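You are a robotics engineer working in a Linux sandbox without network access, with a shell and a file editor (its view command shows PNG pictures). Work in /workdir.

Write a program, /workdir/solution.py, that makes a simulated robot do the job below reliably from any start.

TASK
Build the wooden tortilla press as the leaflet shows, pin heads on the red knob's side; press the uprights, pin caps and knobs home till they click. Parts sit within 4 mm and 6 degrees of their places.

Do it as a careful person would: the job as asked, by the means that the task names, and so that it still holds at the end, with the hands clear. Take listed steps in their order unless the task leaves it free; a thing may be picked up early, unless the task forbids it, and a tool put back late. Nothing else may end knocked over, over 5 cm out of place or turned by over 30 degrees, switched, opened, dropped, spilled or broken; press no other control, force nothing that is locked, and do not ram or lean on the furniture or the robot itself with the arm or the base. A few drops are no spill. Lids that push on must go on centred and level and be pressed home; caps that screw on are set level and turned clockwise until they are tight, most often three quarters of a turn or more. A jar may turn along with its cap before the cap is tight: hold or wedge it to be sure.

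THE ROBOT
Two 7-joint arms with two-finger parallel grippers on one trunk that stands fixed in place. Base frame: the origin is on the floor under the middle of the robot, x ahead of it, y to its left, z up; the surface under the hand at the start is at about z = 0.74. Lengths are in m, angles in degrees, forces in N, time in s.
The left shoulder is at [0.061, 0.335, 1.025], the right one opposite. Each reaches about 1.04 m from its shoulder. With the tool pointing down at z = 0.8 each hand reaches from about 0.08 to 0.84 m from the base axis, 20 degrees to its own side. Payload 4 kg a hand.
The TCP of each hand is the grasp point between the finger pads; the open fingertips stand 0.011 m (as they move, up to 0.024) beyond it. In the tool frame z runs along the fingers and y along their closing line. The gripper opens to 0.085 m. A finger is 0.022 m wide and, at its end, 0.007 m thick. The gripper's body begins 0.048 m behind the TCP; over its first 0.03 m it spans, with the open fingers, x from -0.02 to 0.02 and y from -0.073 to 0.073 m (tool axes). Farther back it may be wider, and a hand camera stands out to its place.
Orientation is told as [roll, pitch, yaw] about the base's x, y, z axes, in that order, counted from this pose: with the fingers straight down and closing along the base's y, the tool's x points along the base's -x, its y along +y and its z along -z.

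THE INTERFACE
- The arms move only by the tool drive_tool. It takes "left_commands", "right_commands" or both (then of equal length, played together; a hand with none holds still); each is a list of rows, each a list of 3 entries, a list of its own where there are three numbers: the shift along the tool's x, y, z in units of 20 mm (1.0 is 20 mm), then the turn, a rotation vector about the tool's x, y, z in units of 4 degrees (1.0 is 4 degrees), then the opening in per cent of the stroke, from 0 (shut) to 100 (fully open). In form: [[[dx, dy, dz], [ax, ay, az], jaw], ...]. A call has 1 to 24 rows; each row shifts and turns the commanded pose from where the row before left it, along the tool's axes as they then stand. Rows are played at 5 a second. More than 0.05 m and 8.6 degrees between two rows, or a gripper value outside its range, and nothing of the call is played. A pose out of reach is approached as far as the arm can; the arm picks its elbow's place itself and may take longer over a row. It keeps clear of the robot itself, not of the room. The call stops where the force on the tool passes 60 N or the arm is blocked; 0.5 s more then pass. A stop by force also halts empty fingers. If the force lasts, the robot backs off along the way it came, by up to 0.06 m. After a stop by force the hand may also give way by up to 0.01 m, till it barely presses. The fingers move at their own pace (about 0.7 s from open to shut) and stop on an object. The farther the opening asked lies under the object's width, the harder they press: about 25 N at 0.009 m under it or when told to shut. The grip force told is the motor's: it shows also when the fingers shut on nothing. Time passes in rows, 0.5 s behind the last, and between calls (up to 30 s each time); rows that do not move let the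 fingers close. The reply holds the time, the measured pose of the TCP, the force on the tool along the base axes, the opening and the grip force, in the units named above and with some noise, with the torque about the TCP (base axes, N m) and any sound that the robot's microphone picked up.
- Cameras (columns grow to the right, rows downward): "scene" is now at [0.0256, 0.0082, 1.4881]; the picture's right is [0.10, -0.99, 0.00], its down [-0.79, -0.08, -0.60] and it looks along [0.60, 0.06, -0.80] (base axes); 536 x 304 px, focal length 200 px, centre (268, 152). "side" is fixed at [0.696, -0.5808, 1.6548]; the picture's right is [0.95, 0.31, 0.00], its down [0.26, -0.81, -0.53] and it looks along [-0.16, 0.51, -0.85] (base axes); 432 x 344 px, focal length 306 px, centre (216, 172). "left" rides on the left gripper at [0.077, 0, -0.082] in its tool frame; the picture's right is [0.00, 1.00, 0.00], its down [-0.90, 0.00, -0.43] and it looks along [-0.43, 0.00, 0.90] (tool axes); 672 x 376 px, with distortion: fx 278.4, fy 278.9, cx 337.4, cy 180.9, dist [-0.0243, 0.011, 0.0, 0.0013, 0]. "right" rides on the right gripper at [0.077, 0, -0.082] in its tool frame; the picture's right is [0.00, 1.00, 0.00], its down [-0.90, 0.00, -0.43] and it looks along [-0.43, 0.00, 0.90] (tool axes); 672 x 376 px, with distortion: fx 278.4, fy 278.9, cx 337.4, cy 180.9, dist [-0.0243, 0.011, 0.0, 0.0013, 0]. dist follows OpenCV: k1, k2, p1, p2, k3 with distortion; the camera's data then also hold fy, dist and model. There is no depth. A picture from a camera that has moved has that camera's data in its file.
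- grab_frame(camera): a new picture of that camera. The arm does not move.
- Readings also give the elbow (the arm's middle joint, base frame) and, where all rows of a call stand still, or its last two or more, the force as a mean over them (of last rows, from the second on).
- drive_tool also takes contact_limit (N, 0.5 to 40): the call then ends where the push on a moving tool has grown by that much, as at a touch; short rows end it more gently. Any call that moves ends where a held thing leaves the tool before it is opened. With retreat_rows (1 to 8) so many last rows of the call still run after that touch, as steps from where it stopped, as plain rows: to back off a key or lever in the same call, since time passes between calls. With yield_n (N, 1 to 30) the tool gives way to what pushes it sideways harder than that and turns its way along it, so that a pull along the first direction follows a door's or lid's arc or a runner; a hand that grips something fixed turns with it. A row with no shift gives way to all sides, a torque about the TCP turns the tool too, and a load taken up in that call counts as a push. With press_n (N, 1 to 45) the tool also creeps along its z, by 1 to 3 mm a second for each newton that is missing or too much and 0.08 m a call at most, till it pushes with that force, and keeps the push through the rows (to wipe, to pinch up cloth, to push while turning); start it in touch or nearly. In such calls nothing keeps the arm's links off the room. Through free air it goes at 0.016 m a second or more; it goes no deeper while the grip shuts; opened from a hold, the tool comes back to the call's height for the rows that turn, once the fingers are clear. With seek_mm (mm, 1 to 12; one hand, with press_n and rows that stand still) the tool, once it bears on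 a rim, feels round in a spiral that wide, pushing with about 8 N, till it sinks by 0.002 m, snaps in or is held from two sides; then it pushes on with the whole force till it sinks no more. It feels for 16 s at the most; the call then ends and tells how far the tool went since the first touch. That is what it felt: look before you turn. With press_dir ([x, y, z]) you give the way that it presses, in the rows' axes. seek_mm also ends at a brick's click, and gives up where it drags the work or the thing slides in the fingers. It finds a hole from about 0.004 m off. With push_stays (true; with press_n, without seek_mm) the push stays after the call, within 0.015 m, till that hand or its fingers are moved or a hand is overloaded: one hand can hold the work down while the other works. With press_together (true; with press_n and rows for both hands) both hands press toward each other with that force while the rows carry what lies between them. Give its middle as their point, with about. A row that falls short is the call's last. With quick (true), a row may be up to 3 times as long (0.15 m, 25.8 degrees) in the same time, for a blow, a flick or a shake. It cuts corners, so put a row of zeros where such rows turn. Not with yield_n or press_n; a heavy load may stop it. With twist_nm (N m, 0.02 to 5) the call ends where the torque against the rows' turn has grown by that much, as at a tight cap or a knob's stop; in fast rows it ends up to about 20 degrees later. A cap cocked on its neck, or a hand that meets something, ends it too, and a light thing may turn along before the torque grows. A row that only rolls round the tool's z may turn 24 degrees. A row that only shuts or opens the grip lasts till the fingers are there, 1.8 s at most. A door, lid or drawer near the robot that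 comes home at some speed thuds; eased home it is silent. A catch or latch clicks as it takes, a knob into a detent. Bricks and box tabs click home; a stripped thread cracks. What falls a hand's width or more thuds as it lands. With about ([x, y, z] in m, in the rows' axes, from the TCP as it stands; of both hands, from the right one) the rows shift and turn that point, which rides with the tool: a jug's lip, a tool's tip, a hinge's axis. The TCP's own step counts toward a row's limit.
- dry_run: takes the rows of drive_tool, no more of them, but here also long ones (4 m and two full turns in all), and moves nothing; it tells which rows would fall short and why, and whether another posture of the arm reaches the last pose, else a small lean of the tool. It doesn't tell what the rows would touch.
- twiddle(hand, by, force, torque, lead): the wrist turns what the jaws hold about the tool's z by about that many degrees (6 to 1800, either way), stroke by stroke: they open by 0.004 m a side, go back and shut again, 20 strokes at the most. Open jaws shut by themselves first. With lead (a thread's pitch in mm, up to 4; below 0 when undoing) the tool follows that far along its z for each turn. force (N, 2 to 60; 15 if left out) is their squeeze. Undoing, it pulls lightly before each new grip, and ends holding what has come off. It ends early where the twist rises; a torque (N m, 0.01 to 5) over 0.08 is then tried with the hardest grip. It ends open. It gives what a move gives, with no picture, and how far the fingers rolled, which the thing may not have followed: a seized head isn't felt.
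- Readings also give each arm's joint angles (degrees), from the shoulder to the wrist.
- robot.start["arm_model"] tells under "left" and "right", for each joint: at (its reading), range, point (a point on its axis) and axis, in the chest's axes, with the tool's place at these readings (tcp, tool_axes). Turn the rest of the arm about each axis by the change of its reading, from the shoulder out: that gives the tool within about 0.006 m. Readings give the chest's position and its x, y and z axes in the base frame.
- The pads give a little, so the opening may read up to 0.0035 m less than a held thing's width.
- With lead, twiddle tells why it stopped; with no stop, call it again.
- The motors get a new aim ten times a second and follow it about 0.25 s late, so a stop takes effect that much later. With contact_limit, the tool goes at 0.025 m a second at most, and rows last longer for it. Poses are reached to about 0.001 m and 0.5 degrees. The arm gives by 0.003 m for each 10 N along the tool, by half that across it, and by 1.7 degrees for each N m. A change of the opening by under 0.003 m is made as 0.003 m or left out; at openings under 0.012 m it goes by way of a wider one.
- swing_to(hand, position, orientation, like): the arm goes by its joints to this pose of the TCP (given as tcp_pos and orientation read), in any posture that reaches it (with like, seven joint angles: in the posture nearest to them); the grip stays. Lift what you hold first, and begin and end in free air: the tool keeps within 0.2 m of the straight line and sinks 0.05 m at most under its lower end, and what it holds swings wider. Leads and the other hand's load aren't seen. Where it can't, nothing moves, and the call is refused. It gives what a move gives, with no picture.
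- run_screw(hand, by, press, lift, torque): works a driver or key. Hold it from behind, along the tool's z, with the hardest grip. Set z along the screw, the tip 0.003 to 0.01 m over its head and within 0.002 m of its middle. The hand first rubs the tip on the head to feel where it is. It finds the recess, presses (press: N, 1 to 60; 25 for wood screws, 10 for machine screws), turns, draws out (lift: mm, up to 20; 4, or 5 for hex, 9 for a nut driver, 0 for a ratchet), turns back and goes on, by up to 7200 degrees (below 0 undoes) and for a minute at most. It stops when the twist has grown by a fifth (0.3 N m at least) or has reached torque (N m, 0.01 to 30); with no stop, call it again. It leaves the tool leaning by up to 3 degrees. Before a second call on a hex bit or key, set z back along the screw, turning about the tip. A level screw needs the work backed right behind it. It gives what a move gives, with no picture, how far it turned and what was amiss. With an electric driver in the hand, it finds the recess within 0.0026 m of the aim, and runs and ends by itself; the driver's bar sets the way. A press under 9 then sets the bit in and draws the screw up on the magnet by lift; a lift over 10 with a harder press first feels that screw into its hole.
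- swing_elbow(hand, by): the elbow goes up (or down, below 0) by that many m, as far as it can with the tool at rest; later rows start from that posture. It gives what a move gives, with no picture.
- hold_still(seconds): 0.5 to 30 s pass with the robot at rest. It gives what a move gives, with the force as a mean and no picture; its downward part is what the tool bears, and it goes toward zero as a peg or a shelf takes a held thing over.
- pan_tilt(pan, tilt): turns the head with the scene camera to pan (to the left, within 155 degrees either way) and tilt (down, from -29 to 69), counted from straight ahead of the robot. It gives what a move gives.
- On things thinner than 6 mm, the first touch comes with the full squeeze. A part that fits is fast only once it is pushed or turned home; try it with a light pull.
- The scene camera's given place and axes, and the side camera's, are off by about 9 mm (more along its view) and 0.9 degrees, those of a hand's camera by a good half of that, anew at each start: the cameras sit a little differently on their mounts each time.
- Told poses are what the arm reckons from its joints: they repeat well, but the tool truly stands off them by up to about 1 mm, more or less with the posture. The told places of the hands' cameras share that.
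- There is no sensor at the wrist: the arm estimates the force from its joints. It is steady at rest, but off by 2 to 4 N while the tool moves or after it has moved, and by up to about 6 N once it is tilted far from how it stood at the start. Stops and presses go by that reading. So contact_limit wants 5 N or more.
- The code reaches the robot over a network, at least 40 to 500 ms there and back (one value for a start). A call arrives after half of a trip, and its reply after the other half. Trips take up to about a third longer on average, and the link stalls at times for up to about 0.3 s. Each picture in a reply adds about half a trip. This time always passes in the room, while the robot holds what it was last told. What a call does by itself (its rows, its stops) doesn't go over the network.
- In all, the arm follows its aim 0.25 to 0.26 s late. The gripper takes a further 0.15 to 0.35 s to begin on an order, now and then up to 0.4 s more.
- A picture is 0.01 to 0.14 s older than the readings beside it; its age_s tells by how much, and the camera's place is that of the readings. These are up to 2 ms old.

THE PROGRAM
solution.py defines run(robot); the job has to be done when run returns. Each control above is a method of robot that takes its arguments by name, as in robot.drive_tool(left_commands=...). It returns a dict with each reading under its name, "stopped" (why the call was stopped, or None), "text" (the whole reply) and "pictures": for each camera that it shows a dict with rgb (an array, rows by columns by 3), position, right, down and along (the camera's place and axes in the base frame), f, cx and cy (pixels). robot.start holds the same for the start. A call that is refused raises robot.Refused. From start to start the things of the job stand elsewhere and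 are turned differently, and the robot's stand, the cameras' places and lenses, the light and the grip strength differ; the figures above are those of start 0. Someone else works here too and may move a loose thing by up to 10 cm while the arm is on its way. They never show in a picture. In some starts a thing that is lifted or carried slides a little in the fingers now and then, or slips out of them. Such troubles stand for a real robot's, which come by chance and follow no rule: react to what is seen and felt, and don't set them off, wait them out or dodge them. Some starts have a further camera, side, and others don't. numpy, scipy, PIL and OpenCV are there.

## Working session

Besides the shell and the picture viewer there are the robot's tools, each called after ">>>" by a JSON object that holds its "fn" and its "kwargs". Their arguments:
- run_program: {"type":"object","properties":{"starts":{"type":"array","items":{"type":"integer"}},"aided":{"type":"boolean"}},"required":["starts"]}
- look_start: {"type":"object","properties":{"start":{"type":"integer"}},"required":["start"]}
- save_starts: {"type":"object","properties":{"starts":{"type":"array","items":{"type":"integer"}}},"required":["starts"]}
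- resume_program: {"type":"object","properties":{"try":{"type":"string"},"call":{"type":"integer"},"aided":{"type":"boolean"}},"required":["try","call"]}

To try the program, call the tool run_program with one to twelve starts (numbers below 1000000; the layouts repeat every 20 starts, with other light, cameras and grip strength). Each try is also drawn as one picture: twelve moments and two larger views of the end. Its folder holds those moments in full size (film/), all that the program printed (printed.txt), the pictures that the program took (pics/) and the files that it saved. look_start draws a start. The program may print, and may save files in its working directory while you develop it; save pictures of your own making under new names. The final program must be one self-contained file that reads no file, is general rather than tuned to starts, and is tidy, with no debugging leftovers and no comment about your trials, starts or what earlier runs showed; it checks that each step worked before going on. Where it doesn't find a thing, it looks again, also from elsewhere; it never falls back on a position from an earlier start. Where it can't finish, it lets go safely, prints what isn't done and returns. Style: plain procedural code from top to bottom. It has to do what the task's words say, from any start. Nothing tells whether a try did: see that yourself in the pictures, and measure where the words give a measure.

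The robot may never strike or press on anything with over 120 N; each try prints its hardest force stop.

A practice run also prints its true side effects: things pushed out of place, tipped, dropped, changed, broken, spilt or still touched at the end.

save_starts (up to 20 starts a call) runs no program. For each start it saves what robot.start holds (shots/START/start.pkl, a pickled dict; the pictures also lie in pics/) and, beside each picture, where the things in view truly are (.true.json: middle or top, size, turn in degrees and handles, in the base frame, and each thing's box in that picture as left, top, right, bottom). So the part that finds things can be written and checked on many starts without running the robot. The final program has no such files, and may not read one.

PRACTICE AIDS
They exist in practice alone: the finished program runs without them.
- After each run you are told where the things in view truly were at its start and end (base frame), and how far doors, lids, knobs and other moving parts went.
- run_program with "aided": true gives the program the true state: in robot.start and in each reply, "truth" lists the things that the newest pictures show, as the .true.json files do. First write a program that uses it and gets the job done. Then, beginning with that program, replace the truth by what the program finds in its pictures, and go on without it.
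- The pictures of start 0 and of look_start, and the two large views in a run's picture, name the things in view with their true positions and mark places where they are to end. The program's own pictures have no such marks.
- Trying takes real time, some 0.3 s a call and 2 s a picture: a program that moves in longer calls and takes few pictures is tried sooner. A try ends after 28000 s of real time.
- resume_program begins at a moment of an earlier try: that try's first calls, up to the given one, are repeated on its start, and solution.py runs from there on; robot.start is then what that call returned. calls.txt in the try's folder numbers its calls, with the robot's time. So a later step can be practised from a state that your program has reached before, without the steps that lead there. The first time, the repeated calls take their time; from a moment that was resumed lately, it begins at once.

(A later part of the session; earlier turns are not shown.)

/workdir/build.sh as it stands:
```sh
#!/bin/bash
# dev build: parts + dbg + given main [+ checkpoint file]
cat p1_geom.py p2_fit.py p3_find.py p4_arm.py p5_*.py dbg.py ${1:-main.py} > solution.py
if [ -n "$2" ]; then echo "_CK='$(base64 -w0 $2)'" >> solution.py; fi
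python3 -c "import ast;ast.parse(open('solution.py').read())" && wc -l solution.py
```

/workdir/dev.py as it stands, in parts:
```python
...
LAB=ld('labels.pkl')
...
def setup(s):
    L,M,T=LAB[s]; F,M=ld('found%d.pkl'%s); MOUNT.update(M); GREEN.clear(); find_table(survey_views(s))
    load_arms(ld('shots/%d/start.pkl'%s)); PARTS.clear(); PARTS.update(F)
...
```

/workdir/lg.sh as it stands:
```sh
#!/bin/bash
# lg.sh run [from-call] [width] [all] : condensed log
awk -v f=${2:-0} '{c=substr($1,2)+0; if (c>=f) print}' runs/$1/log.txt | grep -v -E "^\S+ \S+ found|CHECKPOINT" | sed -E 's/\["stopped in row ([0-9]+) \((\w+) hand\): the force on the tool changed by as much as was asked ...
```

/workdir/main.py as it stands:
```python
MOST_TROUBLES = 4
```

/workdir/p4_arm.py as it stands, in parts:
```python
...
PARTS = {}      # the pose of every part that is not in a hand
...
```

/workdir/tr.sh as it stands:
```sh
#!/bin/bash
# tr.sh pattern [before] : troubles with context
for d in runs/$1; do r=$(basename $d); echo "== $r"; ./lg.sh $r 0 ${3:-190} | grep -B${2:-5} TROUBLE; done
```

```bash
cd /workdir; ./build.sh main.py; cat par.sh; (nohup sh -c 'for s in $(seq 0 19); do nice -n 19 python3 fake.py $s; done' > fake_out.txt 2>&1 &)
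```

```text
2416 solution.py
#!/bin/bash
# par.sh script a b c ... : splits the arguments over two processes
export OMP_NUM_THREADS=1 OPENBLAS_NUM_THREADS=1 OPENCV_FOR_THREADS_NUM=1
s=$1; shift; A=(); B=(); i=0; for x in "$@"; do if (( i++ % 2 == 0 )); then A+=($x); else B+=($x); fi; done
python3 $s "${A[@]}" > o1.txt 2>&1 & python3 $s "${B[@]}" > o2.txt 2>&1; wait; cat o1.txt o2.txt
```

>>> {"fn": "run_program", "kwargs": {"starts": [27,30,32,33,34,35], "aided": true}}

```text
start 27: the program ran to its end; ended at 1195 s after 703 calls; force stops 0; side effects: none; picture: runs/025_start27/film.png
truly, at the start (base frame, m): tortilla press base middle [0.482, 0.013, 0.756], turned -94.0 degrees; long pin middle [0.47, -0.288, 0.802], turned -90.0 degrees; short pin middle [0.47, -0.345, 0.79], turned -90.0 degrees; press plate middle [0.45, 0.342, 0.769], turned -90.0 degrees; press lever middle [0.449, 0.202, 0.765], turned -90.0 degrees; hinge cheek middle [0.613, -0.133, 0.749], turned -172.0 degrees; hinge cheek middle [0.629, -0.207, 0.749], turned -154.0 degrees; lever post middle [0.545, -0.288, 0.798], turned -90.0 degrees; lever post middle [0.6, -0.347, 0.749], turned -83.0 degrees; pin cap middle [0.47, -0.232, 0.776], turned -90.0 degrees; pin cap middle [0.47, -0.175, 0.776], turned -90.0 degrees; small red knob middle [0.405, -0.205, 0.782], turned -90.0 degrees; large green knob middle [0.405, -0.31, 0.786], turned -90.0 degrees; socket block middle [0.475, -0.26, 0.754], turned -90.0 degrees; parts board middle [0.45, 0.307, 0.743], turned -90.0 degrees; leaflet middle [0.823, 0.014, 0.873], turned -89.0 degrees
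truly, at the end (base frame, m): tortilla press base middle [0.484, 0.018, 0.756], turned -95.0 degrees; long pin middle [0.593, 0.006, 0.791], turned -5.0 degrees; short pin middle [0.374, 0.026, 0.831], turned -5.0 degrees; press plate middle [0.504, 0.016, 0.795], turned -95.0 degrees; press lever middle [0.493, 0.017, 0.838], turned -95.0 degrees; hinge cheek middle [0.59, -0.026, 0.782], turned -95.0 degrees; hinge cheek middle [0.596, 0.042, 0.782], turned -95.0 degrees; lever post middle [0.376, 0.05, 0.802], turned -95.0 degrees; lever post middle [0.372, 0.006, 0.802], turned -95.0 degrees; pin cap middle [0.378, 0.067, 0.831], turned -5.0 degrees; pin cap middle [0.598, 0.059, 0.791], turned 175.0 degrees; small red knob middle [0.421, -0.034, 0.807], turned -95.0 degrees; large green knob middle [0.601, 0.008, 0.863], turned -110.0 degrees; mill spindle middle [0.595, 0.598, 0.838], turned -90.0 degrees; parts board middle [0.45, 0.307, 0.743], turned -90.0 degrees
The press is built.

start 30: the program ran to its end; ended at 1225 s after 755 calls; force stops 0; side effects: none; picture: runs/025_start30/film.png
truly, at the start (base frame, m): tortilla press base middle [0.535, 0.02, 0.756], turned -90.0 degrees; long pin middle [0.52, -0.288, 0.802], turned -90.0 degrees; short pin middle [0.52, -0.345, 0.79], turned -90.0 degrees; press plate middle [0.442, 0.362, 0.769], turned 55.0 degrees; press lever middle [0.496, 0.164, 0.762], turned -80.0 degrees; hinge cheek middle [0.646, -0.104, 0.749], turned 160.0 degrees; hinge cheek middle [0.694, -0.232, 0.749], turned -128.0 degrees; lever post middle [0.661, -0.317, 0.749], turned 93.0 degrees; lever post middle [0.595, -0.345, 0.798], turned -90.0 degrees; pin cap middle [0.52, -0.232, 0.776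], turned -90.0 degrees; pin cap middle [0.52, -0.175, 0.776], turned -90.0 degrees; small red knob middle [0.455, -0.205, 0.782], turned -90.0 degrees; large green knob middle [0.455, -0.31, 0.786], turned -90.0 degrees; socket block middle [0.525, -0.26, 0.754], turned -90.0 degrees; parts board middle [0.523, 0.334, 0.743], turned -91.0 degrees
truly, at the end (base frame, m): tortilla press base middle [0.537, 0.019, 0.756], turned -89.0 degrees; long pin middle [0.647, 0.02, 0.791], turned -179.0 degrees; short pin middle [0.427, 0.016, 0.831], turned 180.0 degrees; press plate middle [0.557, 0.02, 0.795], turned -89.0 degrees; press lever middle [0.546, 0.02, 0.838], turned -89.0 degrees; hinge cheek middle [0.647, 0.054, 0.782], turned -89.0 degrees; hinge cheek middle [0.647, -0.014, 0.782], turned -89.0 degrees; lever post middle [0.427, 0.04, 0.802], turned 91.0 degrees; lever post middle [0.427, -0.004, 0.802], turned -89.0 degrees; pin cap middle [0.427, 0.057, 0.831], turned 1.0 degrees; pin cap middle [0.646, 0.073, 0.791], turned -179.0 degrees; small red knob middle [0.48, -0.039, 0.807], turned -90.0 degrees; large green knob middle [0.656, 0.022, 0.863], turned -88.0 degrees; mill spindle middle [0.645, 0.598, 0.838], turned -90.0 degrees
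Trouble: the lever isn't fully in its place
The press is built.

start 32: the program ran to its end; ended at 1200 s after 730 calls; force stops 0; side effects: none; picture: runs/025_start32/film.png
truly, at the start (base frame, m): tortilla press base middle [0.579, 0.098, 0.756], turned -92.0 degrees; long pin middle [0.52, -0.238, 0.802], turned -90.0 degrees; short pin middle [0.52, -0.295, 0.79], turned -90.0 degrees; press plate middle [0.523, 0.414, 0.769], turned -84.0 degrees; press lever middle [0.535, 0.274, 0.765], turned -84.0 degrees; hinge cheek middle [0.595, -0.125, 0.778], turned -90.0 degrees; hinge cheek middle [0.67, -0.257, 0.749], turned -43.0 degrees; lever post middle [0.588, -0.056, 0.749], turned -19.0 degrees; lever post middle [0.595, -0.295, 0.798], turned -90.0 degrees; pin cap middle [0.52, -0.182, 0.776], turned -90.0 degrees; pin cap middle [0.52, -0.125, 0.776], turned -90.0 degrees; small red knob middle [0.455, -0.155, 0.782], turned -90.0 degrees; large green knob middle [0.455, -0.26, 0.786], turned -90.0 degrees; socket block middle [0.525, -0.21, 0.754], turned -90.0 degrees; parts board middle [0.527, 0.379, 0.743], turned -84.0 degrees; leaflet middle [0.89, 0.124, 0.873], turned -80.0 degrees
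truly, at the end (base frame, m): tortilla press base middle [0.529, 0.099, 0.756], turned -92.0 degrees; long pin middle [0.64, 0.094, 0.791], turned 179.0 degrees; short pin middle [0.42, 0.101, 0.832], turned 176.0 degrees; press plate middle [0.55, 0.099, 0.795], turned -91.0 degrees; press lever middle [0.539, 0.098, 0.838], turned -92.0 degrees; hinge cheek middle [0.64, 0.13, 0.782], turned -92.0 degrees; hinge cheek middle [0.638, 0.062, 0.782], turned -92.0 degrees; lever post middle [0.419, 0.08, 0.802], turned -91.0 degrees; lever post middle [0.42, 0.124, 0.802], turned -91.0 degrees; pin cap middle [0.421, 0.142, 0.832], turned -2.0 degrees; pin cap middle [0.641, 0.147, 0.791], turned 179.0 degrees; small red knob middle [0.471, 0.043, 0.807], turned -92.0 degrees; large green knob middle [0.648, 0.094, 0.863], turned -61.0 degrees; parts board middle [0.527, 0.379, 0.743], turned -84.0 degrees
Trouble: the lever isn't where it was
The press is built.

start 33: the program ran to its end; ended at 1922 s after 1138 calls; force stops 0; side effects: none; picture: runs/025_start33/film.png
truly, at the start (base frame, m): tortilla press base middle [0.48, -0.012, 0.756], turned -88.0 degrees; long pin middle [0.47, -0.338, 0.802], turned -90.0 degrees; short pin middle [0.47, -0.395, 0.79], turned -90.0 degrees; press plate middle [0.48, 0.308, 0.769], turned -81.0 degrees; press lever middle [0.455, 0.144, 0.765], turned -76.0 degrees; hinge cheek middle [0.608, -0.351, 0.749], turned 131.0 degrees; hinge cheek middle [0.628, -0.236, 0.749], turned 117.0 degrees; lever post middle [0.574, -0.166, 0.749], turned 150.0 degrees; lever post middle [0.641, -0.405, 0.749], turned -3.0 degrees; pin cap middle [0.47, -0.282, 0.776], turned -90.0 degrees; pin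 cap middle [0.47, -0.225, 0.776], turned -90.0 degrees; small red knob middle [0.405, -0.255, 0.782], turned -90.0 degrees; large green knob middle [0.405, -0.36, 0.786], turned -90.0 degrees; socket block middle [0.475, -0.31, 0.754], turned -90.0 degrees; parts board middle [0.472, 0.272, 0.743], turned -77.0 degrees; leaflet middle [0.797, 0.079, 0.873], turned -88.0 degrees
truly, at the end (base frame, m): tortilla press base middle [0.481, -0.011, 0.756], turned -88.0 degrees; long pin middle [0.591, -0.008, 0.792], turned -178.0 degrees; short pin middle [0.371, -0.015, 0.832], turned 2.0 degrees; press plate middle [0.502, -0.009, 0.795], turned -88.0 degrees; press lever middle [0.49, -0.01, 0.838], turned -88.0 degrees; hinge cheek middle [0.59, 0.027, 0.782], turned -88.0 degrees; hinge cheek middle [0.592, -0.041, 0.782], turned -88.0 degrees; lever post middle [0.37, 0.008, 0.802], turned 92.0 degrees; lever post middle [0.371, -0.036, 0.802], turned 92.0 degrees; pin cap middle [0.37, 0.026, 0.831], turned 2.0 degrees; pin cap middle [0.59, 0.045, 0.792], turned 2.0 degrees; small red knob middle [0.425, -0.07, 0.807], turned -102.0 degrees; large green knob middle [0.6, -0.007, 0.863], turned -103.0 degrees; mill spindle middle [0.595, 0.548, 0.838], turned -90.0 degrees; socket block middle [0.475, -0.31, 0.754], turned -90.0 degrees; spindle block middle [0.595, 0.57, 0.758], turned -90.0 degrees
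Trouble: the cap 1 isn't where it was
Trouble: the cap 1 has slipped out of the fingers
Trouble: the post 2 has slipped out of the fingers
Trouble: the right arm can't get to the place of the post 1
Trouble: the right arm can't get to the place of the post 1
Trouble: the right arm can't get to the place of the post 1
The press is built.

start 34: the program ran to its end; ended at 1316 s after 901 calls; force stops 0; side effects: none; picture: runs/025_start34/film.png
truly, at the start (base frame, m): tortilla press base middle [0.457, -0.085, 0.756], turned -106.0 degrees; long pin middle [0.47, -0.388, 0.802], turned -90.0 degrees; short pin middle [0.47, -0.445, 0.79], turned -90.0 degrees; press plate middle [0.488, 0.231, 0.769], turned -92.0 degrees; press lever middle [0.482, 0.091, 0.765], turned -92.0 degrees; hinge cheek middle [0.61, -0.362, 0.749], turned -55.0 degrees; hinge cheek middle [0.607, -0.423, 0.749], turned -129.0 degrees; lever post middle [0.618, -0.278, 0.749], turned -53.0 degrees; lever post middle [0.545, -0.445, 0.798], turned -90.0 degrees; pin cap middle [0.47, -0.332, 0.776], turned -90.0 degrees; pin cap middle [0.47, -0.275, 0.776], turned -90.0 degrees; small red knob middle [0.405, -0.305, 0.782], turned -90.0 degrees; large green knob middle [0.405, -0.41, 0.786], turned -90.0 degrees; socket block middle [0.475, -0.36, 0.754], turned -90.0 degrees; parts board middle [0.487, 0.196, 0.743], turned -92.0 degrees
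truly, at the end (base frame, m): tortilla press base middle [0.459, -0.083, 0.756], turned -106.0 degrees; long pin middle [0.565, -0.115, 0.791], turned 165.0 degrees; short pin middle [0.353, -0.054, 0.831], turned 164.0 degrees; press plate middle [0.48, -0.087, 0.795], turned -107.0 degrees; press lever middle [0.469, -0.085, 0.838], turned -105.0 degrees; hinge cheek middle [0.556, -0.146, 0.782], turned -106.0 degrees; hinge cheek middle [0.575, -0.081, 0.782], turned -106.0 degrees; lever post middle [0.348, -0.074, 0.802], turned -106.0 degrees; lever post middle [0.36, -0.032, 0.802], turned -107.0 degrees; pin cap middle [0.365, -0.014, 0.831], turned -16.0 degrees; pin cap middle [0.58, -0.064, 0.792], turned 164.0 degrees; small red knob middle [0.388, -0.119, 0.807], turned -65.0 degrees; large green knob middle [0.574, -0.114, 0.863], turned -90.0 degrees; mill spindle middle [0.595, 0.498, 0.838], turned -90.0 degrees; socket block middle [0.475, -0.36, 0.754], turned -90.0 degrees; crank washer middle [0.595, 0.548, 0.778], turned -90.0 degrees
Trouble: the red knob doesn't go into its place
Trouble: the fingers met something above the red knob
The press is built.

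start 35: the program ran to its end; ended at 1559 s after 1056 calls; force stops 0; side effects: none; picture: runs/025_start35/film.png
truly, at the start (base frame, m): tortilla press base middle [0.559, -0.009, 0.756], turned -93.0 degrees; long pin middle [0.57, -0.338, 0.802], turned -90.0 degrees; short pin middle [0.57, -0.395, 0.79], turned -90.0 degrees; press plate middle [0.506, 0.296, 0.769], turned -84.0 degrees; press lever middle [0.574, 0.165, 0.765], turned -90.0 degrees; hinge cheek middle [0.719, -0.242, 0.749], turned -152.0 degrees; hinge cheek middle [0.645, -0.282, 0.778], turned -90.0 degrees; lever post middle [0.654, -0.152, 0.749], turned -10.0 degrees; lever post middle [0.718, -0.408, 0.749], turned -100.0 degrees; pin cap middle [0.57, -0.282, 0.776], turned -90.0 degrees; pin cap middle [0.57, -0.225, 0.776], turned -90.0 degrees; small red knob middle [0.505, -0.255, 0.782], turned -90.0 degrees; large green knob middle [0.505, -0.36, 0.786], turned -90.0 degrees; socket block middle [0.575, -0.31, 0.754], turned -90.0 degrees; parts board middle [0.575, 0.27, 0.743], turned -90.0 degrees; leaflet middle [0.894, 0.021, 0.873], turned -97.0 degrees
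truly, at the end (base frame, m): tortilla press base middle [0.566, 0.01, 0.756], turned -98.0 degrees; long pin middle [0.675, -0.008, 0.791], turned 172.0 degrees; short pin middle [0.457, 0.023, 0.831], turned 172.0 degrees; press plate middle [0.586, 0.008, 0.795], turned -98.0 degrees; press lever middle [0.574, 0.007, 0.838], turned -99.0 degrees; hinge cheek middle [0.67, -0.039, 0.782], turned -98.0 degrees; hinge cheek middle [0.679, 0.028, 0.782], turned -98.0 degrees; lever post middle [0.454, 0.003, 0.802], turned -97.0 degrees; lever post middle [0.46, 0.047, 0.802], turned -97.0 degrees; pin cap middle [0.462, 0.064, 0.831], turned -8.0 degrees; pin cap middle [0.682, 0.045, 0.791], turned -8.0 degrees; small red knob middle [0.501, -0.039, 0.807], turned -98.0 degrees; large green knob middle [0.682, -0.009, 0.863], turned -98.0 degrees
Trouble: the cap 1 isn't where it was
Trouble: the base isn't where it was
Trouble: the post 2 has slipped out of the fingers
Trouble: the post 2 doesn't go into its place
Trouble: the short pin doesn't go into its place
Trouble: the base isn't where it was
The press is built.
```

```bash
cd /workdir; ./tr.sh '025*' 7 170; cat fake_out.txt | cut -c1-220
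```

```text
== 025_start27
== 025_start30
[513 866s/138] sits post 2 [2.1 -0. -1.3] [-1.2 -0.1] post 2 err [-0.5 -1.9 -0.8] tilt 1/0
[513 866s/138] STEP 8 lever
[513 866s/138] take lever left cost 2.1986 lean 0 8 open 0.038 False
[527 886s/139] bring lever 0.0783 0.032 0
[541 906s/140] felt [-0. -0.6 1.1] [-0.1 -0.2 -0.1] [-0.5 -0.4 5.2]
[543 907s/140] base check lever 0.8366
[548 914s/141] sits lever [0.2 -2.4 1.2] [-0.2 -0.1 0. ] lever err [-1.6 0.2 0.3] tilt 0/0
[548 914s/141] TROUBLE the lever isn't fully in its place
== 025_start32
[478 792s/136] base check post 1 0.5846
[479 796s/136] {'press_n': 36} ['heard: snap']
[479 796s/136] pressed home [-3.4 -0.2 -7.6] [1.6 -0.1] [-6.8 -6.1 29.6]
[484 802s/136] sits post 1 [-0.6 -0.1 -0.2] [-0. -0.1] post 1 err [-0.3 -0.2 -0.3] tilt 0/0
[484 802s/136] STEP 8 lever
[484 802s/137] take lever left cost 0.7304 lean 0 1 open 0.038 False
[492 823s/137] confirm lever 0.0 [0. 0.]
[492 823s/137] TROUBLE the lever isn't where it was
== 025_start33
[268 472s/97] sits long pin [-0. 0.4 11.1] [0. 0.] long pin err [0.7 -1. 1.1] tilt 90/90
[270 475s/98] poke long pin right 52 1.0692
[279 487s/98] pushed [0. -0. 0.2] [-0. 0.] [-0.3 -0.4 2. ]
[284 493s/99] sits long pin [0.7 0.3 0.2] [0. 0.] long pin err [0.2 -0. 0.3] tilt 90/90
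[284 493s/99] STEP 4 cap
[284 493s/101] take cap 1 left cost 2.9187 lean 45 45 open 0.036 False
[292 512s/102] confirm cap 1 0.0 [0.1 0. ]
[292 512s/102] TROUBLE the cap 1 isn't where it was
--
[358 619s/115] poke long pin right 47 1.1886
[367 631s/115] pushed [0. -0. -0.1] [0. 0.] [0.9 2.7 3.1]
[372 637s/116] sits long pin [0.5 0.3 0.4] [0. -0.] long pin err [0.4 -0.3 -0.1] tilt 90/90
[372 637s/116] STEP 4 cap
[372 637s/118] take cap 1 left cost 3.082 lean 38 38 open 0.036 False
[391 672s/118] bring cap 1 1.1435 0.03 53
[393 674s/119] {} ['heard: thud', 'stopped in row 6 (left hand): the held thing left the tool; the commanded pose is now the measured one']
[393 674s/119] TROUBLE the cap 1 has slipped out of the fingers
--
[591 995s/145] {'contact_limit': 5} [touch 3]
[592 998s/145] {'press_n': 44} ['heard: snap']
[596 1002s/146] sits red knob [0.9 -0.5 0.9] [0. 0.] red knob err [-0.6 -0.2 -0.9] tilt 0/0
[596 1002s/146] STEP 6 post
[596 1002s/157] take post 2 right cost 2.299 lean 90 0 open 0.05 True
[622 1052s/164] take post 2 right cost 0.9057 lean 30 60 open 0.05 False
[638 1094s/165] {} ['stopped in row 3 (right hand): the held thing left the tool; the commanded pose is now the measured one']
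[640 1095s/166] TROUBLE the post 2 has slipped out of the fingers
--
[738 1291s/185] sits post 2 [0.4 -0.1 -0.3] [0.1 -0. ] post 2 err [0.3 -0.2 0.2] tilt 0/0
[738 1291s/185] STEP 7 post
[738 1291s/191] drag post 1 [0.0125 0.0217 0. ]
[740 1303s/192] poke post 1 right 0 0.0856
[746 1311s/192] {'contact_limit': 5} [touch 4]
[752 1319s/193] take post 1 right cost 1.4271 lean 52 38 open 0.05 False
[767 1342s/194] bring post 1 1.4586 0.044 52
[767 1342s/195] TROUBLE the right arm can't get to the place of the post 1
[787 1368s/199] STEP 7 post
[789 1376s/199] bring post 1 1.4272 0.044 52
[789 1376s/201] TROUBLE the right arm can't get to the place of the post 1
[809 1402s/204] STEP 7 post
[811 1410s/204] bring post 1 1.4271 0.044 52
[811 1410s/205] TROUBLE the right arm can't get to the place of the post 1
== 025_start34
[400 596s/103] felt [-1.8 -2.2 12.2] [-0.3 0. ] [0.4 0.2 -0.2]
[401 598s/103] pressed [-1.6 -2.1 11.9] [-0.3 0. ] [-1.1 -1.8 11.3]
[405 603s/103] {'contact_limit': 7} [touch 3]
[405 603s/103] felt [-0.7 0.3 12.1] [-0.3 0.2] [-0.2 0.4 0.8]
[406 610s/103] {'press_n': 10, 'seek_mm': 4} ['the right tool went since the first touch: [0.0008, -0.003, -0.0053]', 'stopped in row 8 (right hand): it sank and bears ag
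[406 610s/103] pressed [1.5 2. 6.7] [0.4 -0.3] [0.5 1. -0.3]
[408 611s/103] base check red knob 0.4986
[409 612s/103] TROUBLE the red knob doesn't go into its place
--
[467 693s/109] pressed home [0.1 1.3 -8.7] [-0.2 -0.4] [-2.6 -1.9 30.4]
[472 699s/109] confirm base 0.452 [0.4 0.2]
[472 699s/109] confirm red knob 0.4105 [8. 0.5]
[472 699s/109] sits red knob [0.2 0.6 -7.9] [-0.2 -0.4] red knob err [2.3 -4.5 -10. ] tilt 0/0
[474 702s/110] poke red knob right 0 0.0712
[477 704s/110] confirm base 0.5983 [0.9 0.1]
[480 708s/110] {'contact_limit': 5} [touch 2]
[480 708s/110] TROUBLE the fingers met something above the red knob
== 025_start35
[255 403s/86] sits long pin [0.1 0.1 11.3] [0. 0.] long pin err [1.1 -0.6 0.9] tilt 90/90
[257 406s/86] poke long pin right 47 1.0455
[266 416s/86] pushed [0. 0. 0.9] [0. 0.] [-1.1 -2.7 1.4]
[271 421s/87] sits long pin [0.6 0.2 0.9] [0.1 -0. ] long pin err [1.2 0. 0.4] tilt 90/90
[271 421s/87] STEP 4 cap
[271 421s/89] take cap 1 left cost 3.2189 lean 38 38 open 0.036 False
[279 438s/90] confirm cap 1 0.0 [0.3 0. ]
[279 438s/90] TROUBLE the cap 1 isn't where it was
--
[468 699s/113] pressed home [-0.2 -0.5 -6.5] [0.2 0.2] [-5.4 -7. 36.2]
[473 706s/113] sits red knob [0.8 -0.3 0.8] [0. -0.] red knob err [0.8 0. 0.2] tilt 0/0
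[473 706s/113] STEP 6 post
[473 706s/120] take post 1 right cost 2.94 lean 60 30 open 0.05 False
[490 738s/121] bring post 1 1.0561 0.044 59
[494 745s/121] confirm base 0.5712 [1.3 0.1]
[501 752s/121] confirm base 0.3902 [0.6 0.1]
[501 752s/121] TROUBLE the base isn't where it was
--
[539 802s/127] base check post 1 0.4848
[540 805s/127] {'press_n': 36} ['heard: snap']
[540 805s/127] pressed home [-3.1 0.2 -18.3] [1.4 -0.3] [0.8 -2.3 23.7]
[545 811s/127] sits post 1 [-0. 0.1 -0.1] [-0. -0.1] post 1 err [2.3 0. 0.6] tilt 0/0
[545 811s/127] STEP 7 post
[545 811s/131] take post 2 right cost 4.2161 lean 90 0 open 0.044 True
[563 839s/132] {} ['stopped in row 9 (right hand): the held thing left the tool; the commanded pose is now the measured one']
[563 839s/132] TROUBLE the post 2 has slipped out of the fingers
--
[673 998s/145] felt [2.2 -0.1 17.5] [-0.2 -0.4] [1.1 -0.5 2.3]
[674 1000s/145] pressed [2.3 0.2 17.5] [0.1 -0.4] [-0.5 -2. 10.4]
[678 1004s/145] {'contact_limit': 7} [touch 3]
[678 1004s/145] felt [-0.3 -0.3 17.3] [-0. 0.2] [1.2 -0.9 3.2]
[679 1022s/145] {'press_n': 10, 'seek_mm': 4} ['the right tool went since the first touch: [-0.0015, 0.0011, -0.0032]']
[679 1022s/145] pressed [-1.6 -1.1 14.2] [0.3 -0.2] [0. -2.4 9.6]
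[681 1022s/145] base check post 2 0.4306
[682 1024s/145] TROUBLE the post 2 doesn't go into its place
--
[793 1195s/154] base check lever 0.5264
[798 1201s/155] sits lever [0. 0.1 0.5] [0.1 -0.1 -0. ] lever err [0.2 -0.9 0.6] tilt 0/0
[798 1201s/155] STEP 9 short pin
[798 1201s/156] take short pin left cost 1.3132 lean 60 60 open 0.036 False
[814 1223s/157] bring short pin 1.0437 0.03 33
[830 1245s/158] felt [-0.8 -0.6 13.6] [-0.2 -0.3] [-1.7 -4.6 0.7]
[832 1246s/159] base check short pin 0.1635
[833 1249s/159] TROUBLE the short pin doesn't go into its place
[843 1266s/164] confirm base 0.309 [3.5 0.1]
[843 1266s/165] confirm base 0.208 [1.9 0.7]
[843 1266s/165] STEP 8 lever
[854 1284s/167] STEP 9 short pin
[854 1284s/168] take short pin left cost 1.3756 lean 75 75 open 0.036 False
[867 1300s/169] bring short pin 1.0627 0.03 33
[872 1308s/169] confirm base 0.1055 [1. 0.6]
[872 1308s/169] TROUBLE the base isn't where it was
START 0     drag post 2 [0.022 0.012 0.   ]
The press is built.
  t=618 cpu=44 calls=345 swings=5/1 | lba:0.2 rch:1.0 lch:1.5 lpl:0.4 rlo:1.6 lca:3.1 rre:0.3 rpo:0.3 DRAG rpo:1.9L rpo:0.6 rle:1.0 rsh:1.1 lca:2.8 rgr:0.2 | refused
START 1     drag cheek 2 [-0.013 -0.022  0.   ]
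    drag post 1 [-0.    -0.025  0.   ]
    drag post 2 [-0.032  0.032  0.   ]
Trouble: the lever can't be grasped
    TROUBLE the lever can't be grasped
Trouble: the lever can't be grasped
    TROUBLE the lever can't be grasped
Not done: lever, short pin, cap, green knob
  t=568 cpu=44 calls=309 swings=3/0 | lba:0.1 lch:3.7L lch:0.8 DRAG rch:4.4L lch:1.0 lpl:0.6 llo:1.8 rca:3.1 lre:0.3 DRAG rpo:0.9 DRAG lpo:2.6 | refused
START 2     drag cheek 2 [0.039 0.022 0.   ]
    drag cheek 1 [0.024 0.006 0.   ]
    drag post 2 [0.022 0.012 0.   ]
Trouble: the lever can't be grasped
    TROUBLE the lever can't be grasped
Trouble: the lever can't be grasped
    TROUBLE the lever can't be grasped
Not done: lever, short pin, cap, green knob
  t=585 cpu=68 calls=328 swings=5/1 | lba:0.2 DRAG rch:2.1L rch:0.6 DRAG rch:2.5L rch:0.6 lpl:0.7 rlo:1.8 lca:3.7 rre:0.2 rpo:2.5L rpo:0.6 DRAG rpo:2.5L rpo:0.8 | refused
START 3     drag cheek 1 [ 0.022 -0.013  0.   ]
    drag post 2 [0.025 0.    0.   ]
Trouble: the lever can't be grasped
    TROUBLE the lever can't be grasped
Trouble: the lever can't be grasped
    TROUBLE the lever can't be grasped
Not done: lever, short pin, cap, green knob
  t=484 cpu=124 calls=274 swings=1/0 | lch:0.5 DRAG lch:2.6L lch:0.9 lpl:0.6 rlo:1.7 rca:5.5L rca:3.7 lre:0.2 rpo:0.3 DRAG rpo:1.2
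START 4 The press is built.
  t=633 cpu=92 calls=351 swings=5/2 | lba:0.2 lch:0.5 rch:2.9L rch:0.8 lpl:0.5 rlo:1.6 lca:4.1 rre:0.3 rpo:0.3 rpo:3.0L lpo:0.9 lle:0.8 lsh:1.3 lca:2.9 rgr:0.3
START 5 The press is built.
  t=590 cpu=82 calls=334 swings=4/1 | rch:2.1L rch:0.5 rch:2.4L rch:0.7 lpl:0.5 rlo:1.5 lca:3.2 lre:0.2 rpo:0.4 rpo:2.4 lle:0.7 lsh:1.3 lca:2.7 lgr:0.2 | refused
START 6 The press is built.
  t=660 cpu=39 calls=372 swings=1/0 | lba:0.1 rch:3.0 rch:3.1L rch:0.8 lpl:0.5 llo:2.7L llo:1.3 rca:3.4 lre:0.1 rpo:0.5 rpo:5.8L lpo:2.1 lle:0.9 lsh:2.6L lsh:1.2 rca:2.9 lgr:0.2
START 7     drag post 2 [0.032 0.032 0.   ]
Trouble: the lever can't be grasped
    TROUBLE the lever can't be grasped
Trouble: the lever can't be grasped
    TROUBLE the lever can't be grasped
Not done: lever, short pin, cap, green knob
  t=493 cpu=42 calls=281 swings=1/0 | rch:2.2L rch:0.7 rch:2.7L rch:0.7 lpl:0.5 rlo:1.5 lca:2.9 rre:0.2 rpo:0.2 DRAG rpo:2.5L rpo:1.1
START 8     drag cheek 2 [0.032 0.032 0.   ]
The press is built.
  t=663 cpu=46 calls=366 swings=4/3 | rch:2.5L lch:0.9 DRAG rch:2.6L lch:1.2 lpl:0.4 rlo:1.8 rca:3.7 lre:0.2 lpo:0.4 rpo:2.5L lpo:1.1 lle:0.5 lsh:1.2 rca:2.8 lgr:0.3 | refused
START 9     drag cheek 1 [0.024 0.006 0.   ]
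    drag cheek 2 [ 0.039 -0.023  0.   ]
Trouble: the lever can't be grasped
    TROUBLE the lever can't be grasped
Trouble: the lever can't be grasped
    TROUBLE the lever can't be grasped
Not done: lever, short pin, cap, green knob
  t=505 cpu=47 calls=283 swings=2/1 | DRAG lch:2.0 DRAG rch:2.3L lch:1.0 lpl:0.6 rlo:1.5 lca:3.0 rre:0.3 rpo:0.3 rpo:3.0L rpo:0.9 | refused
START 10 The press is built.
  t=626 cpu=57 calls=347 swings=2/1 | rch:2.3L rch:0.9 rch:4.4L rch:0.7 lpl:0.6 rlo:1.1 lca:3.0 rre:0.2 rpo:0.2 rpo:3.8L rpo:0.9 lle:2.6 lsh:0.7 lca:2.8 rgr:0.4 | refused
START 11     drag cheek 2 [-0.022  0.012  0.   ]
Trouble: the lever can't be grasped
    TROUBLE the lever can't be grasped
Trouble: the lever can't be grasped
    TROUBLE the lever can't be grasped
Not done: lever, short pin, cap, green knob
  t=476 cpu=49 calls=269 swings=2/1 | lch:0.2 DRAG rch:1.9 lpl:0.5 rlo:1.6 lca:2.9 lre:0.2 rpo:2.5L rpo:0.9 rpo:3.4L lpo:0.9
START 12 The press is built.
  t=623 cpu=51 calls=345 swings=4/1 | lba:0.1 lch:0.2 rch:3.4L rch:1.5 lpl:0.6 rlo:1.6 lca:3.1 rre:0.2 rpo:0.2 rpo:4.0L rpo:0.9 lle:0.7 lsh:1.3 lca:2.8 lgr:0.2 | refused
START 13 Trouble: the lever can't be grasped
    TROUBLE the lever can't be grasped
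Trouble: the lever can't be grasped
    TROUBLE the lever can't be grasped
Not done: lever, short pin, cap, green knob
  t=467 cpu=45 calls=268 swings=0/0 | rch:1.3 rch:4.7L rch:1.0 lpl:0.5 rlo:1.6 lca:3.0 rre:0.3 rpo:2.2L rpo:0.9 rpo:3.8L rpo:0.6
START 14     drag cheek 1 [ 0.018 -0.018  0.   ]
    drag cheek 2 [ 0.022 -0.013  0.   ]
Trouble: the lever can't be grasped
    TROUBLE the lever can't be grasped
Trouble: the lever can't be grasped
    TROUBLE the lever can't be grasped
Not done: lever, short pin, cap, green knob
  t=502 cpu=31 calls=274 swings=4/3 | DRAG rch:1.1 DRAG rch:2.1 lpl:0.5 rlo:1.5 lca:3.0 rre:0.2 rpo:0.3 rpo:2.8L lpo:1.1
START 15 Trouble: the lever can't be grasped
    TROUBLE the lever can't be grasped
Trouble: the lever can't be grasped
    TROUBLE the lever can't be grasped
Not done: lever, short pin, cap, green knob
  t=487 cpu=58 calls=275 swings=1/0 | lch:0.4 rch:2.5L rch:0.7 lpl:0.5 rlo:1.6 lca:3.0 lre:0.3 rpo:3.1L lpo:0.7 rpo:3.9L rpo:0.8 | refused
START 16     drag cheek 2 [-0.    -0.045  0.   ]
Trouble: the lever can't be grasped
    TROUBLE the lever can't be grasped
Trouble: the lever can't be grasped
    TROUBLE the lever can't be grasped
Not done: lever, short pin, cap, green knob
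  t=538 cpu=38 calls=297 swings=7/1 | lba:0.2 rch:3.0L rch:0.7 DRAG rch:2.2L rch:0.9 lpl:0.5 rlo:1.6 lca:3.4 rre:0.2 rpo:0.3 rpo:2.9L lpo:1.0 | refused
START 17     drag post 2 [0.   0.07 0.  ]
Trouble: the lever can't be grasped
    TROUBLE the lever can't be grasped
Trouble: the lever can't be grasped
    TROUBLE the lever can't be grasped
Not done: lever, short pin, cap, green knob
  t=470 cpu=30 calls=265 swings=0/0 | lba:0.1 lch:2.7L lch:0.8 lch:1.2 lpl:0.5 llo:1.4 rca:3.1 lre:0.3 lpo:0.6 DRAG rpo:2.7
START 18     drag cheek 1 [0.    0.025 0.   ]
    drag cheek 2 [ 0.039 -0.023  0.   ]
    drag post 2 [ 0.032 -0.032  0.   ]
The press is built.
  t=647 cpu=45 calls=372 swings=2/0 | DRAG lch:1.9L lch:0.6 DRAG rch:2.4L rch:1.0 lpl:0.7 rlo:1.7 lca:2.9 rre:0.2 rpo:0.2 DRAG rpo:1.9L rpo:0.7 rle:0.4 rsh:1.2 lca:2.9 rgr:0.2
START 19     drag cheek 1 [-0.012  0.043  0.   ]
The press is built.
  t=632 cpu=45 calls=356 swings=4/1 | lba:0.2 rch:3.2L rch:0.7 DRAG rch:0.7 rpl:0.8 rlo:1.5 rca:3.4 lre:0.2 rpo:1.8 rpo:3.3L lpo:1.0 rle:0.5 rsh:1.3 rca:2.8 rgr:0.2 | refused
```

```bash
cd /workdir; cat fake.py; cat > t47.py <<'E'
from dev import *
for s in (0,1,2,3,7):
    setup(s); P=PARTS['lever']; print(s,P[2,:3],P[2,3],PARTS['board'][2,3], LAB[s][0]['lever'][2,3])
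E
python3 t47.py
```

```text
"""offline kinematic stand-in: tests the planning only"""
import sys,time,traceback
exec(open('dev.py').read())
VERB='-v' in sys.argv
class Refused(Exception): pass
class Fake:
    Refused=Refused
    def __init__(s,start):
        s.start=start; s.q={h:np.radians(start[h+'_joint angles']) for h in HANDS}; s.jaw={h:100. for h in HANDS}; s.t=0; s.calls=0; s.swings=0; s.loaded_swings=0; s.notes=[]; s.low=9
        s.pose={h:s.fk(h) for h in HANDS}
    def fk(s,h):
        R,p,_,_=forward(h,s.q[h][None]); return frame(R[0],p[0])
    def reply(s):
        r={'stopped':None,'text':'','clock':s.t,'pictures':{}}
        for h in HANDS:
            P=s.pose[h]; r[h+'_tcp_pos']=list(P[:3,3]); r[h+'_orientation']=list(Rotation.from_matrix(P[:3,:3]@TOOL_DOWN).as_euler('xyz',degrees=True))
            r[h+'_joint angles']=list(np.degrees(s.q[h])); r[h+'_elbow']=list(forward(h,s.q[h][None])[3][0,3]); r[h+'_force']=[0,0,0]; r[h+'_gripper_force']=0
            r[h+'_finger_gap']=max(s.jaw[h]/100*STROKE, NOW.get(h+' grasp',{'width':0})['width'] if h in HELD or s.__dict__.get('grab')==h else 0)
        return r
    def drive_tool(s,left_commands=None,right_commands=None,**o):
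        s.calls+=1
        for h,rows in (('left',left_commands),('right',right_commands)):
            if not rows: continue
            assert len(rows)<=24
            path=[]; P=s.pose[h]
            for d,a,j in rows:
                if np.linalg.norm(d)*.02>.05 or np.linalg.norm(a)*4>8.6: raise Refused('row too long')
                P=P@frame(Rotation.from_rotvec(np.radians(np.array(a)*4.)).as_matrix(),np.array(d)*.02); path.append(P); s.jaw[h]=j
            tr=follow(h,s.q[h][None],np.array(path)[None])[0]
            lo,hi=ARM[h]['range'].T; ok=((tr>lo)&(tr<hi)).all(1)
            if not ok.all():
                s.notes.append('short %s in %s'%(h,[f.name for f in traceback.extract_stack()][-6:-3]))
                k=np.argmin(ok)
                if k: s.q[h]=tr[k-1]; s.pose[h]=path[k-1]
            else: s.q[h]=tr[-1]; s.pose[h]=P
            if any(np.linalg.norm(r[0])>0 for r in rows):
                st=[f.name for f in traceback.extract_stack()]
                if not any(n in st for n in ('feel','drag','shift_both','draw_base_near','leave_end')) and st[-5:-3]!=['release','slide']:
                    top=heights({n:p for n,p in world().items() if n!=load(h)}); g=s.reply()[h+'_finger_gap']
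                    hr=headroom(top,np.array(path),np.vstack(hand_cloud(g))).min()
                    if hr<0: s.notes.append('hit %.0f %s in %s'%(hr*1000,h,st[-7:-3]))
        s.t+=len(left_commands or right_commands)*.2+.8
        r=s.reply()
        if o.get('press_n',0)>30 or (left_commands and right_commands): r['text']='heard: snap'
        return r
    def swing_elbow(s,hand,by):
        a,c=postures(hand,s.pose[hand][None]); a=a[0]; z=forward(hand,a)[3][:,3,2]; z0=forward(hand,s.q[hand][None])[3][0,3,2]
        ok=np.isfinite(c[0])&(a[:,5]*s.q[hand][5]>0)&(np.abs(a-s.q[hand]).max(1)<1.6)&(z<z0+by)&(z>z0); s.notes.append('elbow')
        if ok.any(): s.q[hand]=follow(hand,a[ok][z[ok].argmax()][None],s.pose[hand][None,None])[0,0]
        return s.reply()
    def dry_run(s,**k): s.calls+=1; return {}
    def swing_to(s,hand,position,orientation,like):
        if int(abs(np.sum(like)-np.degrees(s.q[hand]).sum()))%4==0: s.notes.append('refused'); raise Refused('no way')
        s.q[hand]=np.radians(like); s.pose[hand]=s.fk(hand); s.t+=6; s.calls+=1; s.swings+=1; s.loaded_swings+=hand in HELD; return s.reply()
def dbg(*a):
    if VERB and a[0] not in('felt','shut','sits','pressed home','pushed','squeeze','eased','start') or a[0] in('TROUBLE','drag'): print('   ',*[np.round(x,3) if isinstance(x,(np.ndarray,float)) else x for x in a])
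    if a[0]=='take': STAT.append('%s%s:%.1f%s'%(a[2][0],a[1].split()[0][:2] if 'knob' in a[1] or 'pin' in a[1] else a[1][:2],a[4],'L' if a[-1] else ''))
    if a[0]=='drag': STAT.append('DRAG')
def checkpoint(*a,**k): pass
def rel(*a): return ''
def F(h): return ''
def truth_of(n): return ''
def lean_of(p): return round(float(np.degrees(np.arccos(np.clip(-p[2,2],-1,1)))))
def dev_start(r,steps): return 'start'
def snap(hand): return {'id':0}
def confirm(*a,**k): return True
def refit(*a,**k): return 1,None
def check_grip(*a): return True
def holds_on(h): return True
_lo=look_over
def look_over(hand,name,job):
    _lo(hand,name,job)
    if kind(name)=='cap': note(name,seated(name,job))
def take_stock(o): survey(o)
def get_bearings(o):
    survey(o)
    for hand in HANDS[::-1]:
        park(OTHER[hand]); side=ARM[hand]['side']
        for x,y in ((0.8, 0), (0.1, -0.8 * side), (-0.3, 0.2 * side), (0.4, 0.6 * side)): look(hand, middle_of("base"), 0.25, unit(np.array([x, y, -1.0])))
MOST_TROUBLES=2
def trial(s,change=None):
    global STAT
    STAT=[]; setup(s); HELD.clear(); BUILT.clear(); HOME.clear(); FAILED.clear(); NOW.clear()
    if change: change()
    st=ld('shots/%d/start.pkl'%s); r=Fake(st); st={**st,**r.reply()}; r.start=st; t=time.time(); print('START',s,end=' ',flush=True)
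    run(r); print('  t=%.0f cpu=%.0f calls=%d swings=%d/%d'%(r.t,time.time()-t,r.calls,r.swings,r.loaded_swings),' '.join(STAT),*sorted(set(r.notes)),sep=' | ',flush=True); return r
if __name__=='__main__':
    for s in [int(a) for a in sys.argv[1:] if a[0]!='-']: trial(s)
0 [0.002  0.0014 1.    ] 0.7587550692544238 0.7460000095367432 0.759
1 [ 0.0243 -0.0013 -0.9997] 0.759603715519366 0.7460000095367432 0.759
2 [ 0.2699 -0.0195 -0.9627] 0.7609008394664141 0.7460000095367432 0.758
3 [ 0.0034  0.003  -1.    ] 0.7583061020378191 0.7460000095367432 0.759
7 [ 0.013   0.0083 -0.9999] 0.7574056196030433 0.7460000095367432 0.759
```

```bash
cd /workdir; ./lg.sh 025_start35 473 170 1 | sed -n 1,52p
```

```text
[473 706s/113] confirm base 0.8564 [0.2 0.1]
[473 706s/113] sight 73 base err [1.1 -0.4 0.9] tilt 0/0 
[473 706s/113] confirm red knob 0.7268 [1.2 0. ]
[473 706s/113] sits red knob [0.8 -0.3 0.8] [0. -0.] red knob err [0.8 0. 0.2] tilt 0/0
[473 706s/113] STEP 6 post
[473 706s/120] take post 1 right cost 2.94 lean 60 30 open 0.05 False
[479 725s/120] confirm post 1 0.8156 [1.4 0.4]
[479 725s/120] sight 74 post 1 err [0.8 -0.2 0.1] tilt 90/90 
[487 736s/120] shut 0.036 25.9 [0.1 0.9 0.1]
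[490 738s/121] grip post 1 0.7511 [0.3 -0.2 -0.9] [0.1 -0.6 -0.1]
[490 738s/121] sight 75 post 1 err [1. -1. -0.2] tilt 89/90
[490 738s/121] bring post 1 1.0561 0.044 59
[494 745s/121] grip post 1 0.7908 [0.3 -0. -0. ] [0.1 -0.9 -0.1]
[494 745s/121] confirm base 0.5712 [1.3 0.1]
[494 745s/121] sight 76 base err [2.3 -0.1 0.6] tilt 0/0 post 1 err [2.2 0.5 0.9] tilt 0/0
[501 752s/121] grip post 1 0.8067 [0.4 -0. -0.2] [-0. -0.3 -0. ]
[501 752s/121] sight 77 post 1 err [1.7 0. 0.5] tilt 0/1
[501 752s/121] confirm base 0.3902 [0.6 0.1]
[501 752s/121] TROUBLE the base isn't where it was
[521 775s/125] confirm base 0.883 [2.2 0. ]
[521 775s/125] STEP 6 post
[523 784s/125] bring post 1 1.052 0.044 58
[527 790s/126] grip post 1 0.8305 [0.1 0. -0.1] [0.1 -0.7 -0.1]
[527 790s/126] confirm base 0.5283 [2.5 0.3]
[527 790s/126] sight 82 base err [2.4 0.6 0.3] tilt 0/0 post 1 err [2. 0.4 0.1] tilt 0/2
[533 796s/126] grip post 1 0.8067 [0.2 -0. -0.1] [-0. -0.1 -0. ]
[533 796s/126] sight 83 post 1 err [1.7 0.1 0.5] tilt 0/2
[533 796s/126] confirm base 0.4478 [0.4 0. ]
[537 802s/126] felt [-0.9 0. 1.1] [0.6 -0.1] [1.3 0.5 7.3]
[539 802s/127] base check post 1 0.4848
[540 805s/127] {'press_n': 36} ['heard: snap']
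[540 805s/127] pressed home [-3.1 0.2 -18.3] [1.4 -0.3] [0.8 -2.3 23.7]
[545 811s/127] confirm base 0.6408 [0.2 0. ]
[545 811s/127] sight 85 base err [2.2 0.2 0.6] tilt 0/0 
[545 811s/127] confirm post 1 0.8377 [0.1 0.4]
[545 811s/127] sits post 1 [-0. 0.1 -0.1] [-0. -0.1] post 1 err [2.3 0. 0.6] tilt 0/0
[545 811s/127] STEP 7 post
[545 811s/131] take post 2 right cost 4.2161 lean 90 0 open 0.044 True
[550 822s/131] confirm post 2 0.812 [0.3 0.2]
[550 822s/131] sight 86 post 2 err [1. -0. 0.2] tilt 89/90 
[558 834s/131] shut 0.036 25.5 [-0.9 0.2 1.7]
[561 836s/131] grip post 2 0.6438 [-0.4 -0.2 -0. ] [0.1 -0.1 -0. ]
[561 836s/131] sight 87 post 2 err [1.2 -0.7 0.9] tilt 89/90
[563 839s/132] {} ['stopped in row 9 (right hand): the held thing left the tool; the commanded pose is now the measured one']
[563 839s/132] TROUBLE the post 2 has slipped out of the fingers
[594 878s/136] confirm base 0.8395 [1.3 0.2]
[594 878s/136] confirm block 0.9563 [0.1 0. ]
[594 878s/136] confirm board 0.8037 [0.4 0.1]
[594 878s/136] confirm lever 0.9093 [0.3 0.1]
[594 878s/137] confirm short pin 0.8727 [0.7 0.9]
[594 878s/137] confirm cap 2 0.7052 [0.4 1. ]
[594 878s/137] confirm green knob 0.7894 [0.2 0.3]
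```

```bash
cd /workdir; ./lg.sh 025_start35 780 170 1 | sed -n 1,75p
```

```text
[782 1183s/153] grip lever 0.793 [-0.2 -0. -0.1] [0. 0.5 0. ]
[782 1183s/154] confirm base 0.6552 [1.6 0.1]
[782 1183s/154] sight 112 base err [0.7 -1.2 0.1] tilt 0/0 lever err [-0.4 -1.2 1.2] tilt 0/1
[789 1190s/154] grip lever 0.8268 [-0. 0. 0.1] [0. 0.1 0. ]
[789 1190s/154] sight 113 lever err [0.4 -0.4 1.1] tilt 0/0
[789 1190s/154] confirm base 0.596 [0.3 0. ]
[791 1194s/154] felt [0.2 0.2 0.6] [-0. -0.1 0. ] [0.8 0.4 3.5]
[793 1195s/154] base check lever 0.5264
[798 1201s/155] confirm base 0.7702 [0.4 0. ]
[798 1201s/155] sight 115 base err [0.6 -1.4 -0.1] tilt 0/0 
[798 1201s/155] confirm lever 0.763 [0.6 0.1]
[798 1201s/155] sits lever [0. 0.1 0.5] [0.1 -0.1 -0. ] lever err [0.2 -0.9 0.6] tilt 0/0
[798 1201s/155] STEP 9 short pin
[798 1201s/156] take short pin left cost 1.3132 lean 60 60 open 0.036 False
[803 1210s/157] confirm short pin 0.7469 [1. 0.]
[803 1210s/157] sight 116 short pin err [0.7 -0.1 0.2] tilt 0/180 
[811 1221s/157] shut 0.022 25.9 [2.4 2.2 0.4]
[814 1223s/157] grip short pin 0.7469 [-0.1 -0.2 0.2] [-0.1 -0.7 -0.3]
[814 1223s/157] sight 117 short pin err [0.1 -0.3 -0.3] tilt 0/179
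[814 1223s/157] bring short pin 1.0437 0.03 33
[818 1229s/157] grip short pin 0.6512 [-0.5 -0. -0.1] [0. -0.1 0.1]
[818 1229s/158] confirm base 0.8119 [1.2 0.1]
[818 1229s/158] sight 118 base err [0.6 -0.2 -0.5] tilt 0/0 short pin err [-0.5 0.4 2.2] tilt 90/93
[826 1238s/158] grip short pin 0.6194 [-0.3 0. 0.2] [0. -0.4 0. ]
[826 1238s/158] sight 119 short pin err [-0.8 0.9 2.2] tilt 90/93
[826 1238s/158] confirm base 0.7476 [0.4 0. ]
[830 1245s/158] felt [-0.8 -0.6 13.6] [-0.2 -0.3] [-1.7 -4.6 0.7]
[832 1246s/159] base check short pin 0.1635
[833 1249s/159] TROUBLE the short pin doesn't go into its place
[839 1263s/159] swing_to {'hand': 'right'} []
[843 1266s/164] confirm base 0.309 [3.5 0.1]
[843 1266s/165] confirm base 0.208 [1.9 0.7]
[843 1266s/165] STEP 8 lever
[849 1278s/166] grip short pin 0.7789 [0.1 -0. 0.4] [-0.1 -0.1 -0.1]
[854 1284s/167] confirm short pin 0.7469 [0.9 0. ]
[854 1284s/167] sight 123 short pin err [-0.1 0.3 0.2] tilt 0/180 
[854 1284s/167] STEP 9 short pin
[854 1284s/168] take short pin left cost 1.3756 lean 75 75 open 0.036 False
[859 1290s/168] confirm short pin 0.7968 [0.3 0.1]
[859 1290s/168] sight 124 short pin err [0. -0. 0.2] tilt 0/180 
[864 1298s/168] shut 0.0216 25.6 [2. 1.8 0.6]
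[867 1300s/169] grip short pin 0.8758 [-0.3 -0.2 0.3] [-0. -0.2 -0.2]
[867 1300s/169] sight 125 short pin err [0.2 -0.1 -0.6] tilt 0/180
[867 1300s/169] bring short pin 1.0627 0.03 33
[872 1308s/169] grip short pin 0.841 [-0.5 -0. 0.4] [0. 0. 0.]
[872 1308s/169] confirm base 0.1055 [1. 0.6]
[872 1308s/169] TROUBLE the base isn't where it was
[887 1336s/170] swing_to {'hand': 'right'} []
[891 1338s/173] confirm base 0.1026 [1.4 0.6]
[891 1338s/175] confirm base 0.7742 [0.1 0. ]
[891 1338s/175] STEP 8 lever
[898 1354s/176] grip short pin 0.8471 [-0.3 -0.1 0.3] [-0. -0.2 -0.2]
[903 1360s/176] confirm short pin 0.643 [2.1 0.9]
[903 1360s/176] sight 131 short pin err [0.6 -0.5 0.2] tilt 85/95 
[903 1360s/176] STEP 9 short pin
[903 1360s/176] take short pin left cost 1.2495 lean 90 5 open 0.036 False
[908 1365s/177] confirm short pin 0.7186 [0.7 0. ]
[908 1365s/177] sight 132 short pin err [1.3 -0.6 0.2] tilt 85/95 
[916 1376s/177] shut 0.0216 25.6 [0.9 0.1 0.7]
[919 1378s/177] grip short pin 0.8758 [-0.7 -0.1 0.3] [-0. -0.1 -0.5]
[919 1378s/177] sight 133 short pin err [-0. 0.1 -0.9] tilt 84/95
[919 1378s/177] bring short pin 0.9061 0.03 0
[923 1383s/178] grip short pin 0.8826 [-0.1 -0. 0.1] [0. -0.2 -0.2]
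[923 1383s/178] confirm base 0.7373 [0.8 0. ]
[923 1383s/178] sight 134 base err [0.5 -0.1 -0.3] tilt 0/0 short pin err [0. 0.2 -0.8] tilt 90/90
[930 1390s/178] grip short pin 0.8471 [-0.1 -0.1 0. ] [0. 0.1 0. ]
[930 1390s/178] sight 135 short pin err [-0. 0.8 -0.4] tilt 89/91
[930 1390s/178] confirm base 0.6917 [0.2 0.1]
[934 1398s/178] felt [0.8 -0.4 7. ] [-0.2 -0.3] [-0.1 -0.5 0.7]
[936 1399s/179] base check short pin 0.6912
[942 1406s/179] confirm base 0.7535 [0.3 0. ]
[942 1406s/179] sight 137 base err [0.4 -0.1 -0.4] tilt 0/0 
[942 1406s/179] confirm short pin 0.7506 [1. 0.3]
[942 1406s/179] sits short pin [0.9 -0.3 7.6] [-0.1 -0.3] short pin err [0.3 0.6 -0.3] tilt 89/90
[944 1410s/180] poke short pin left 33 1.1622
```

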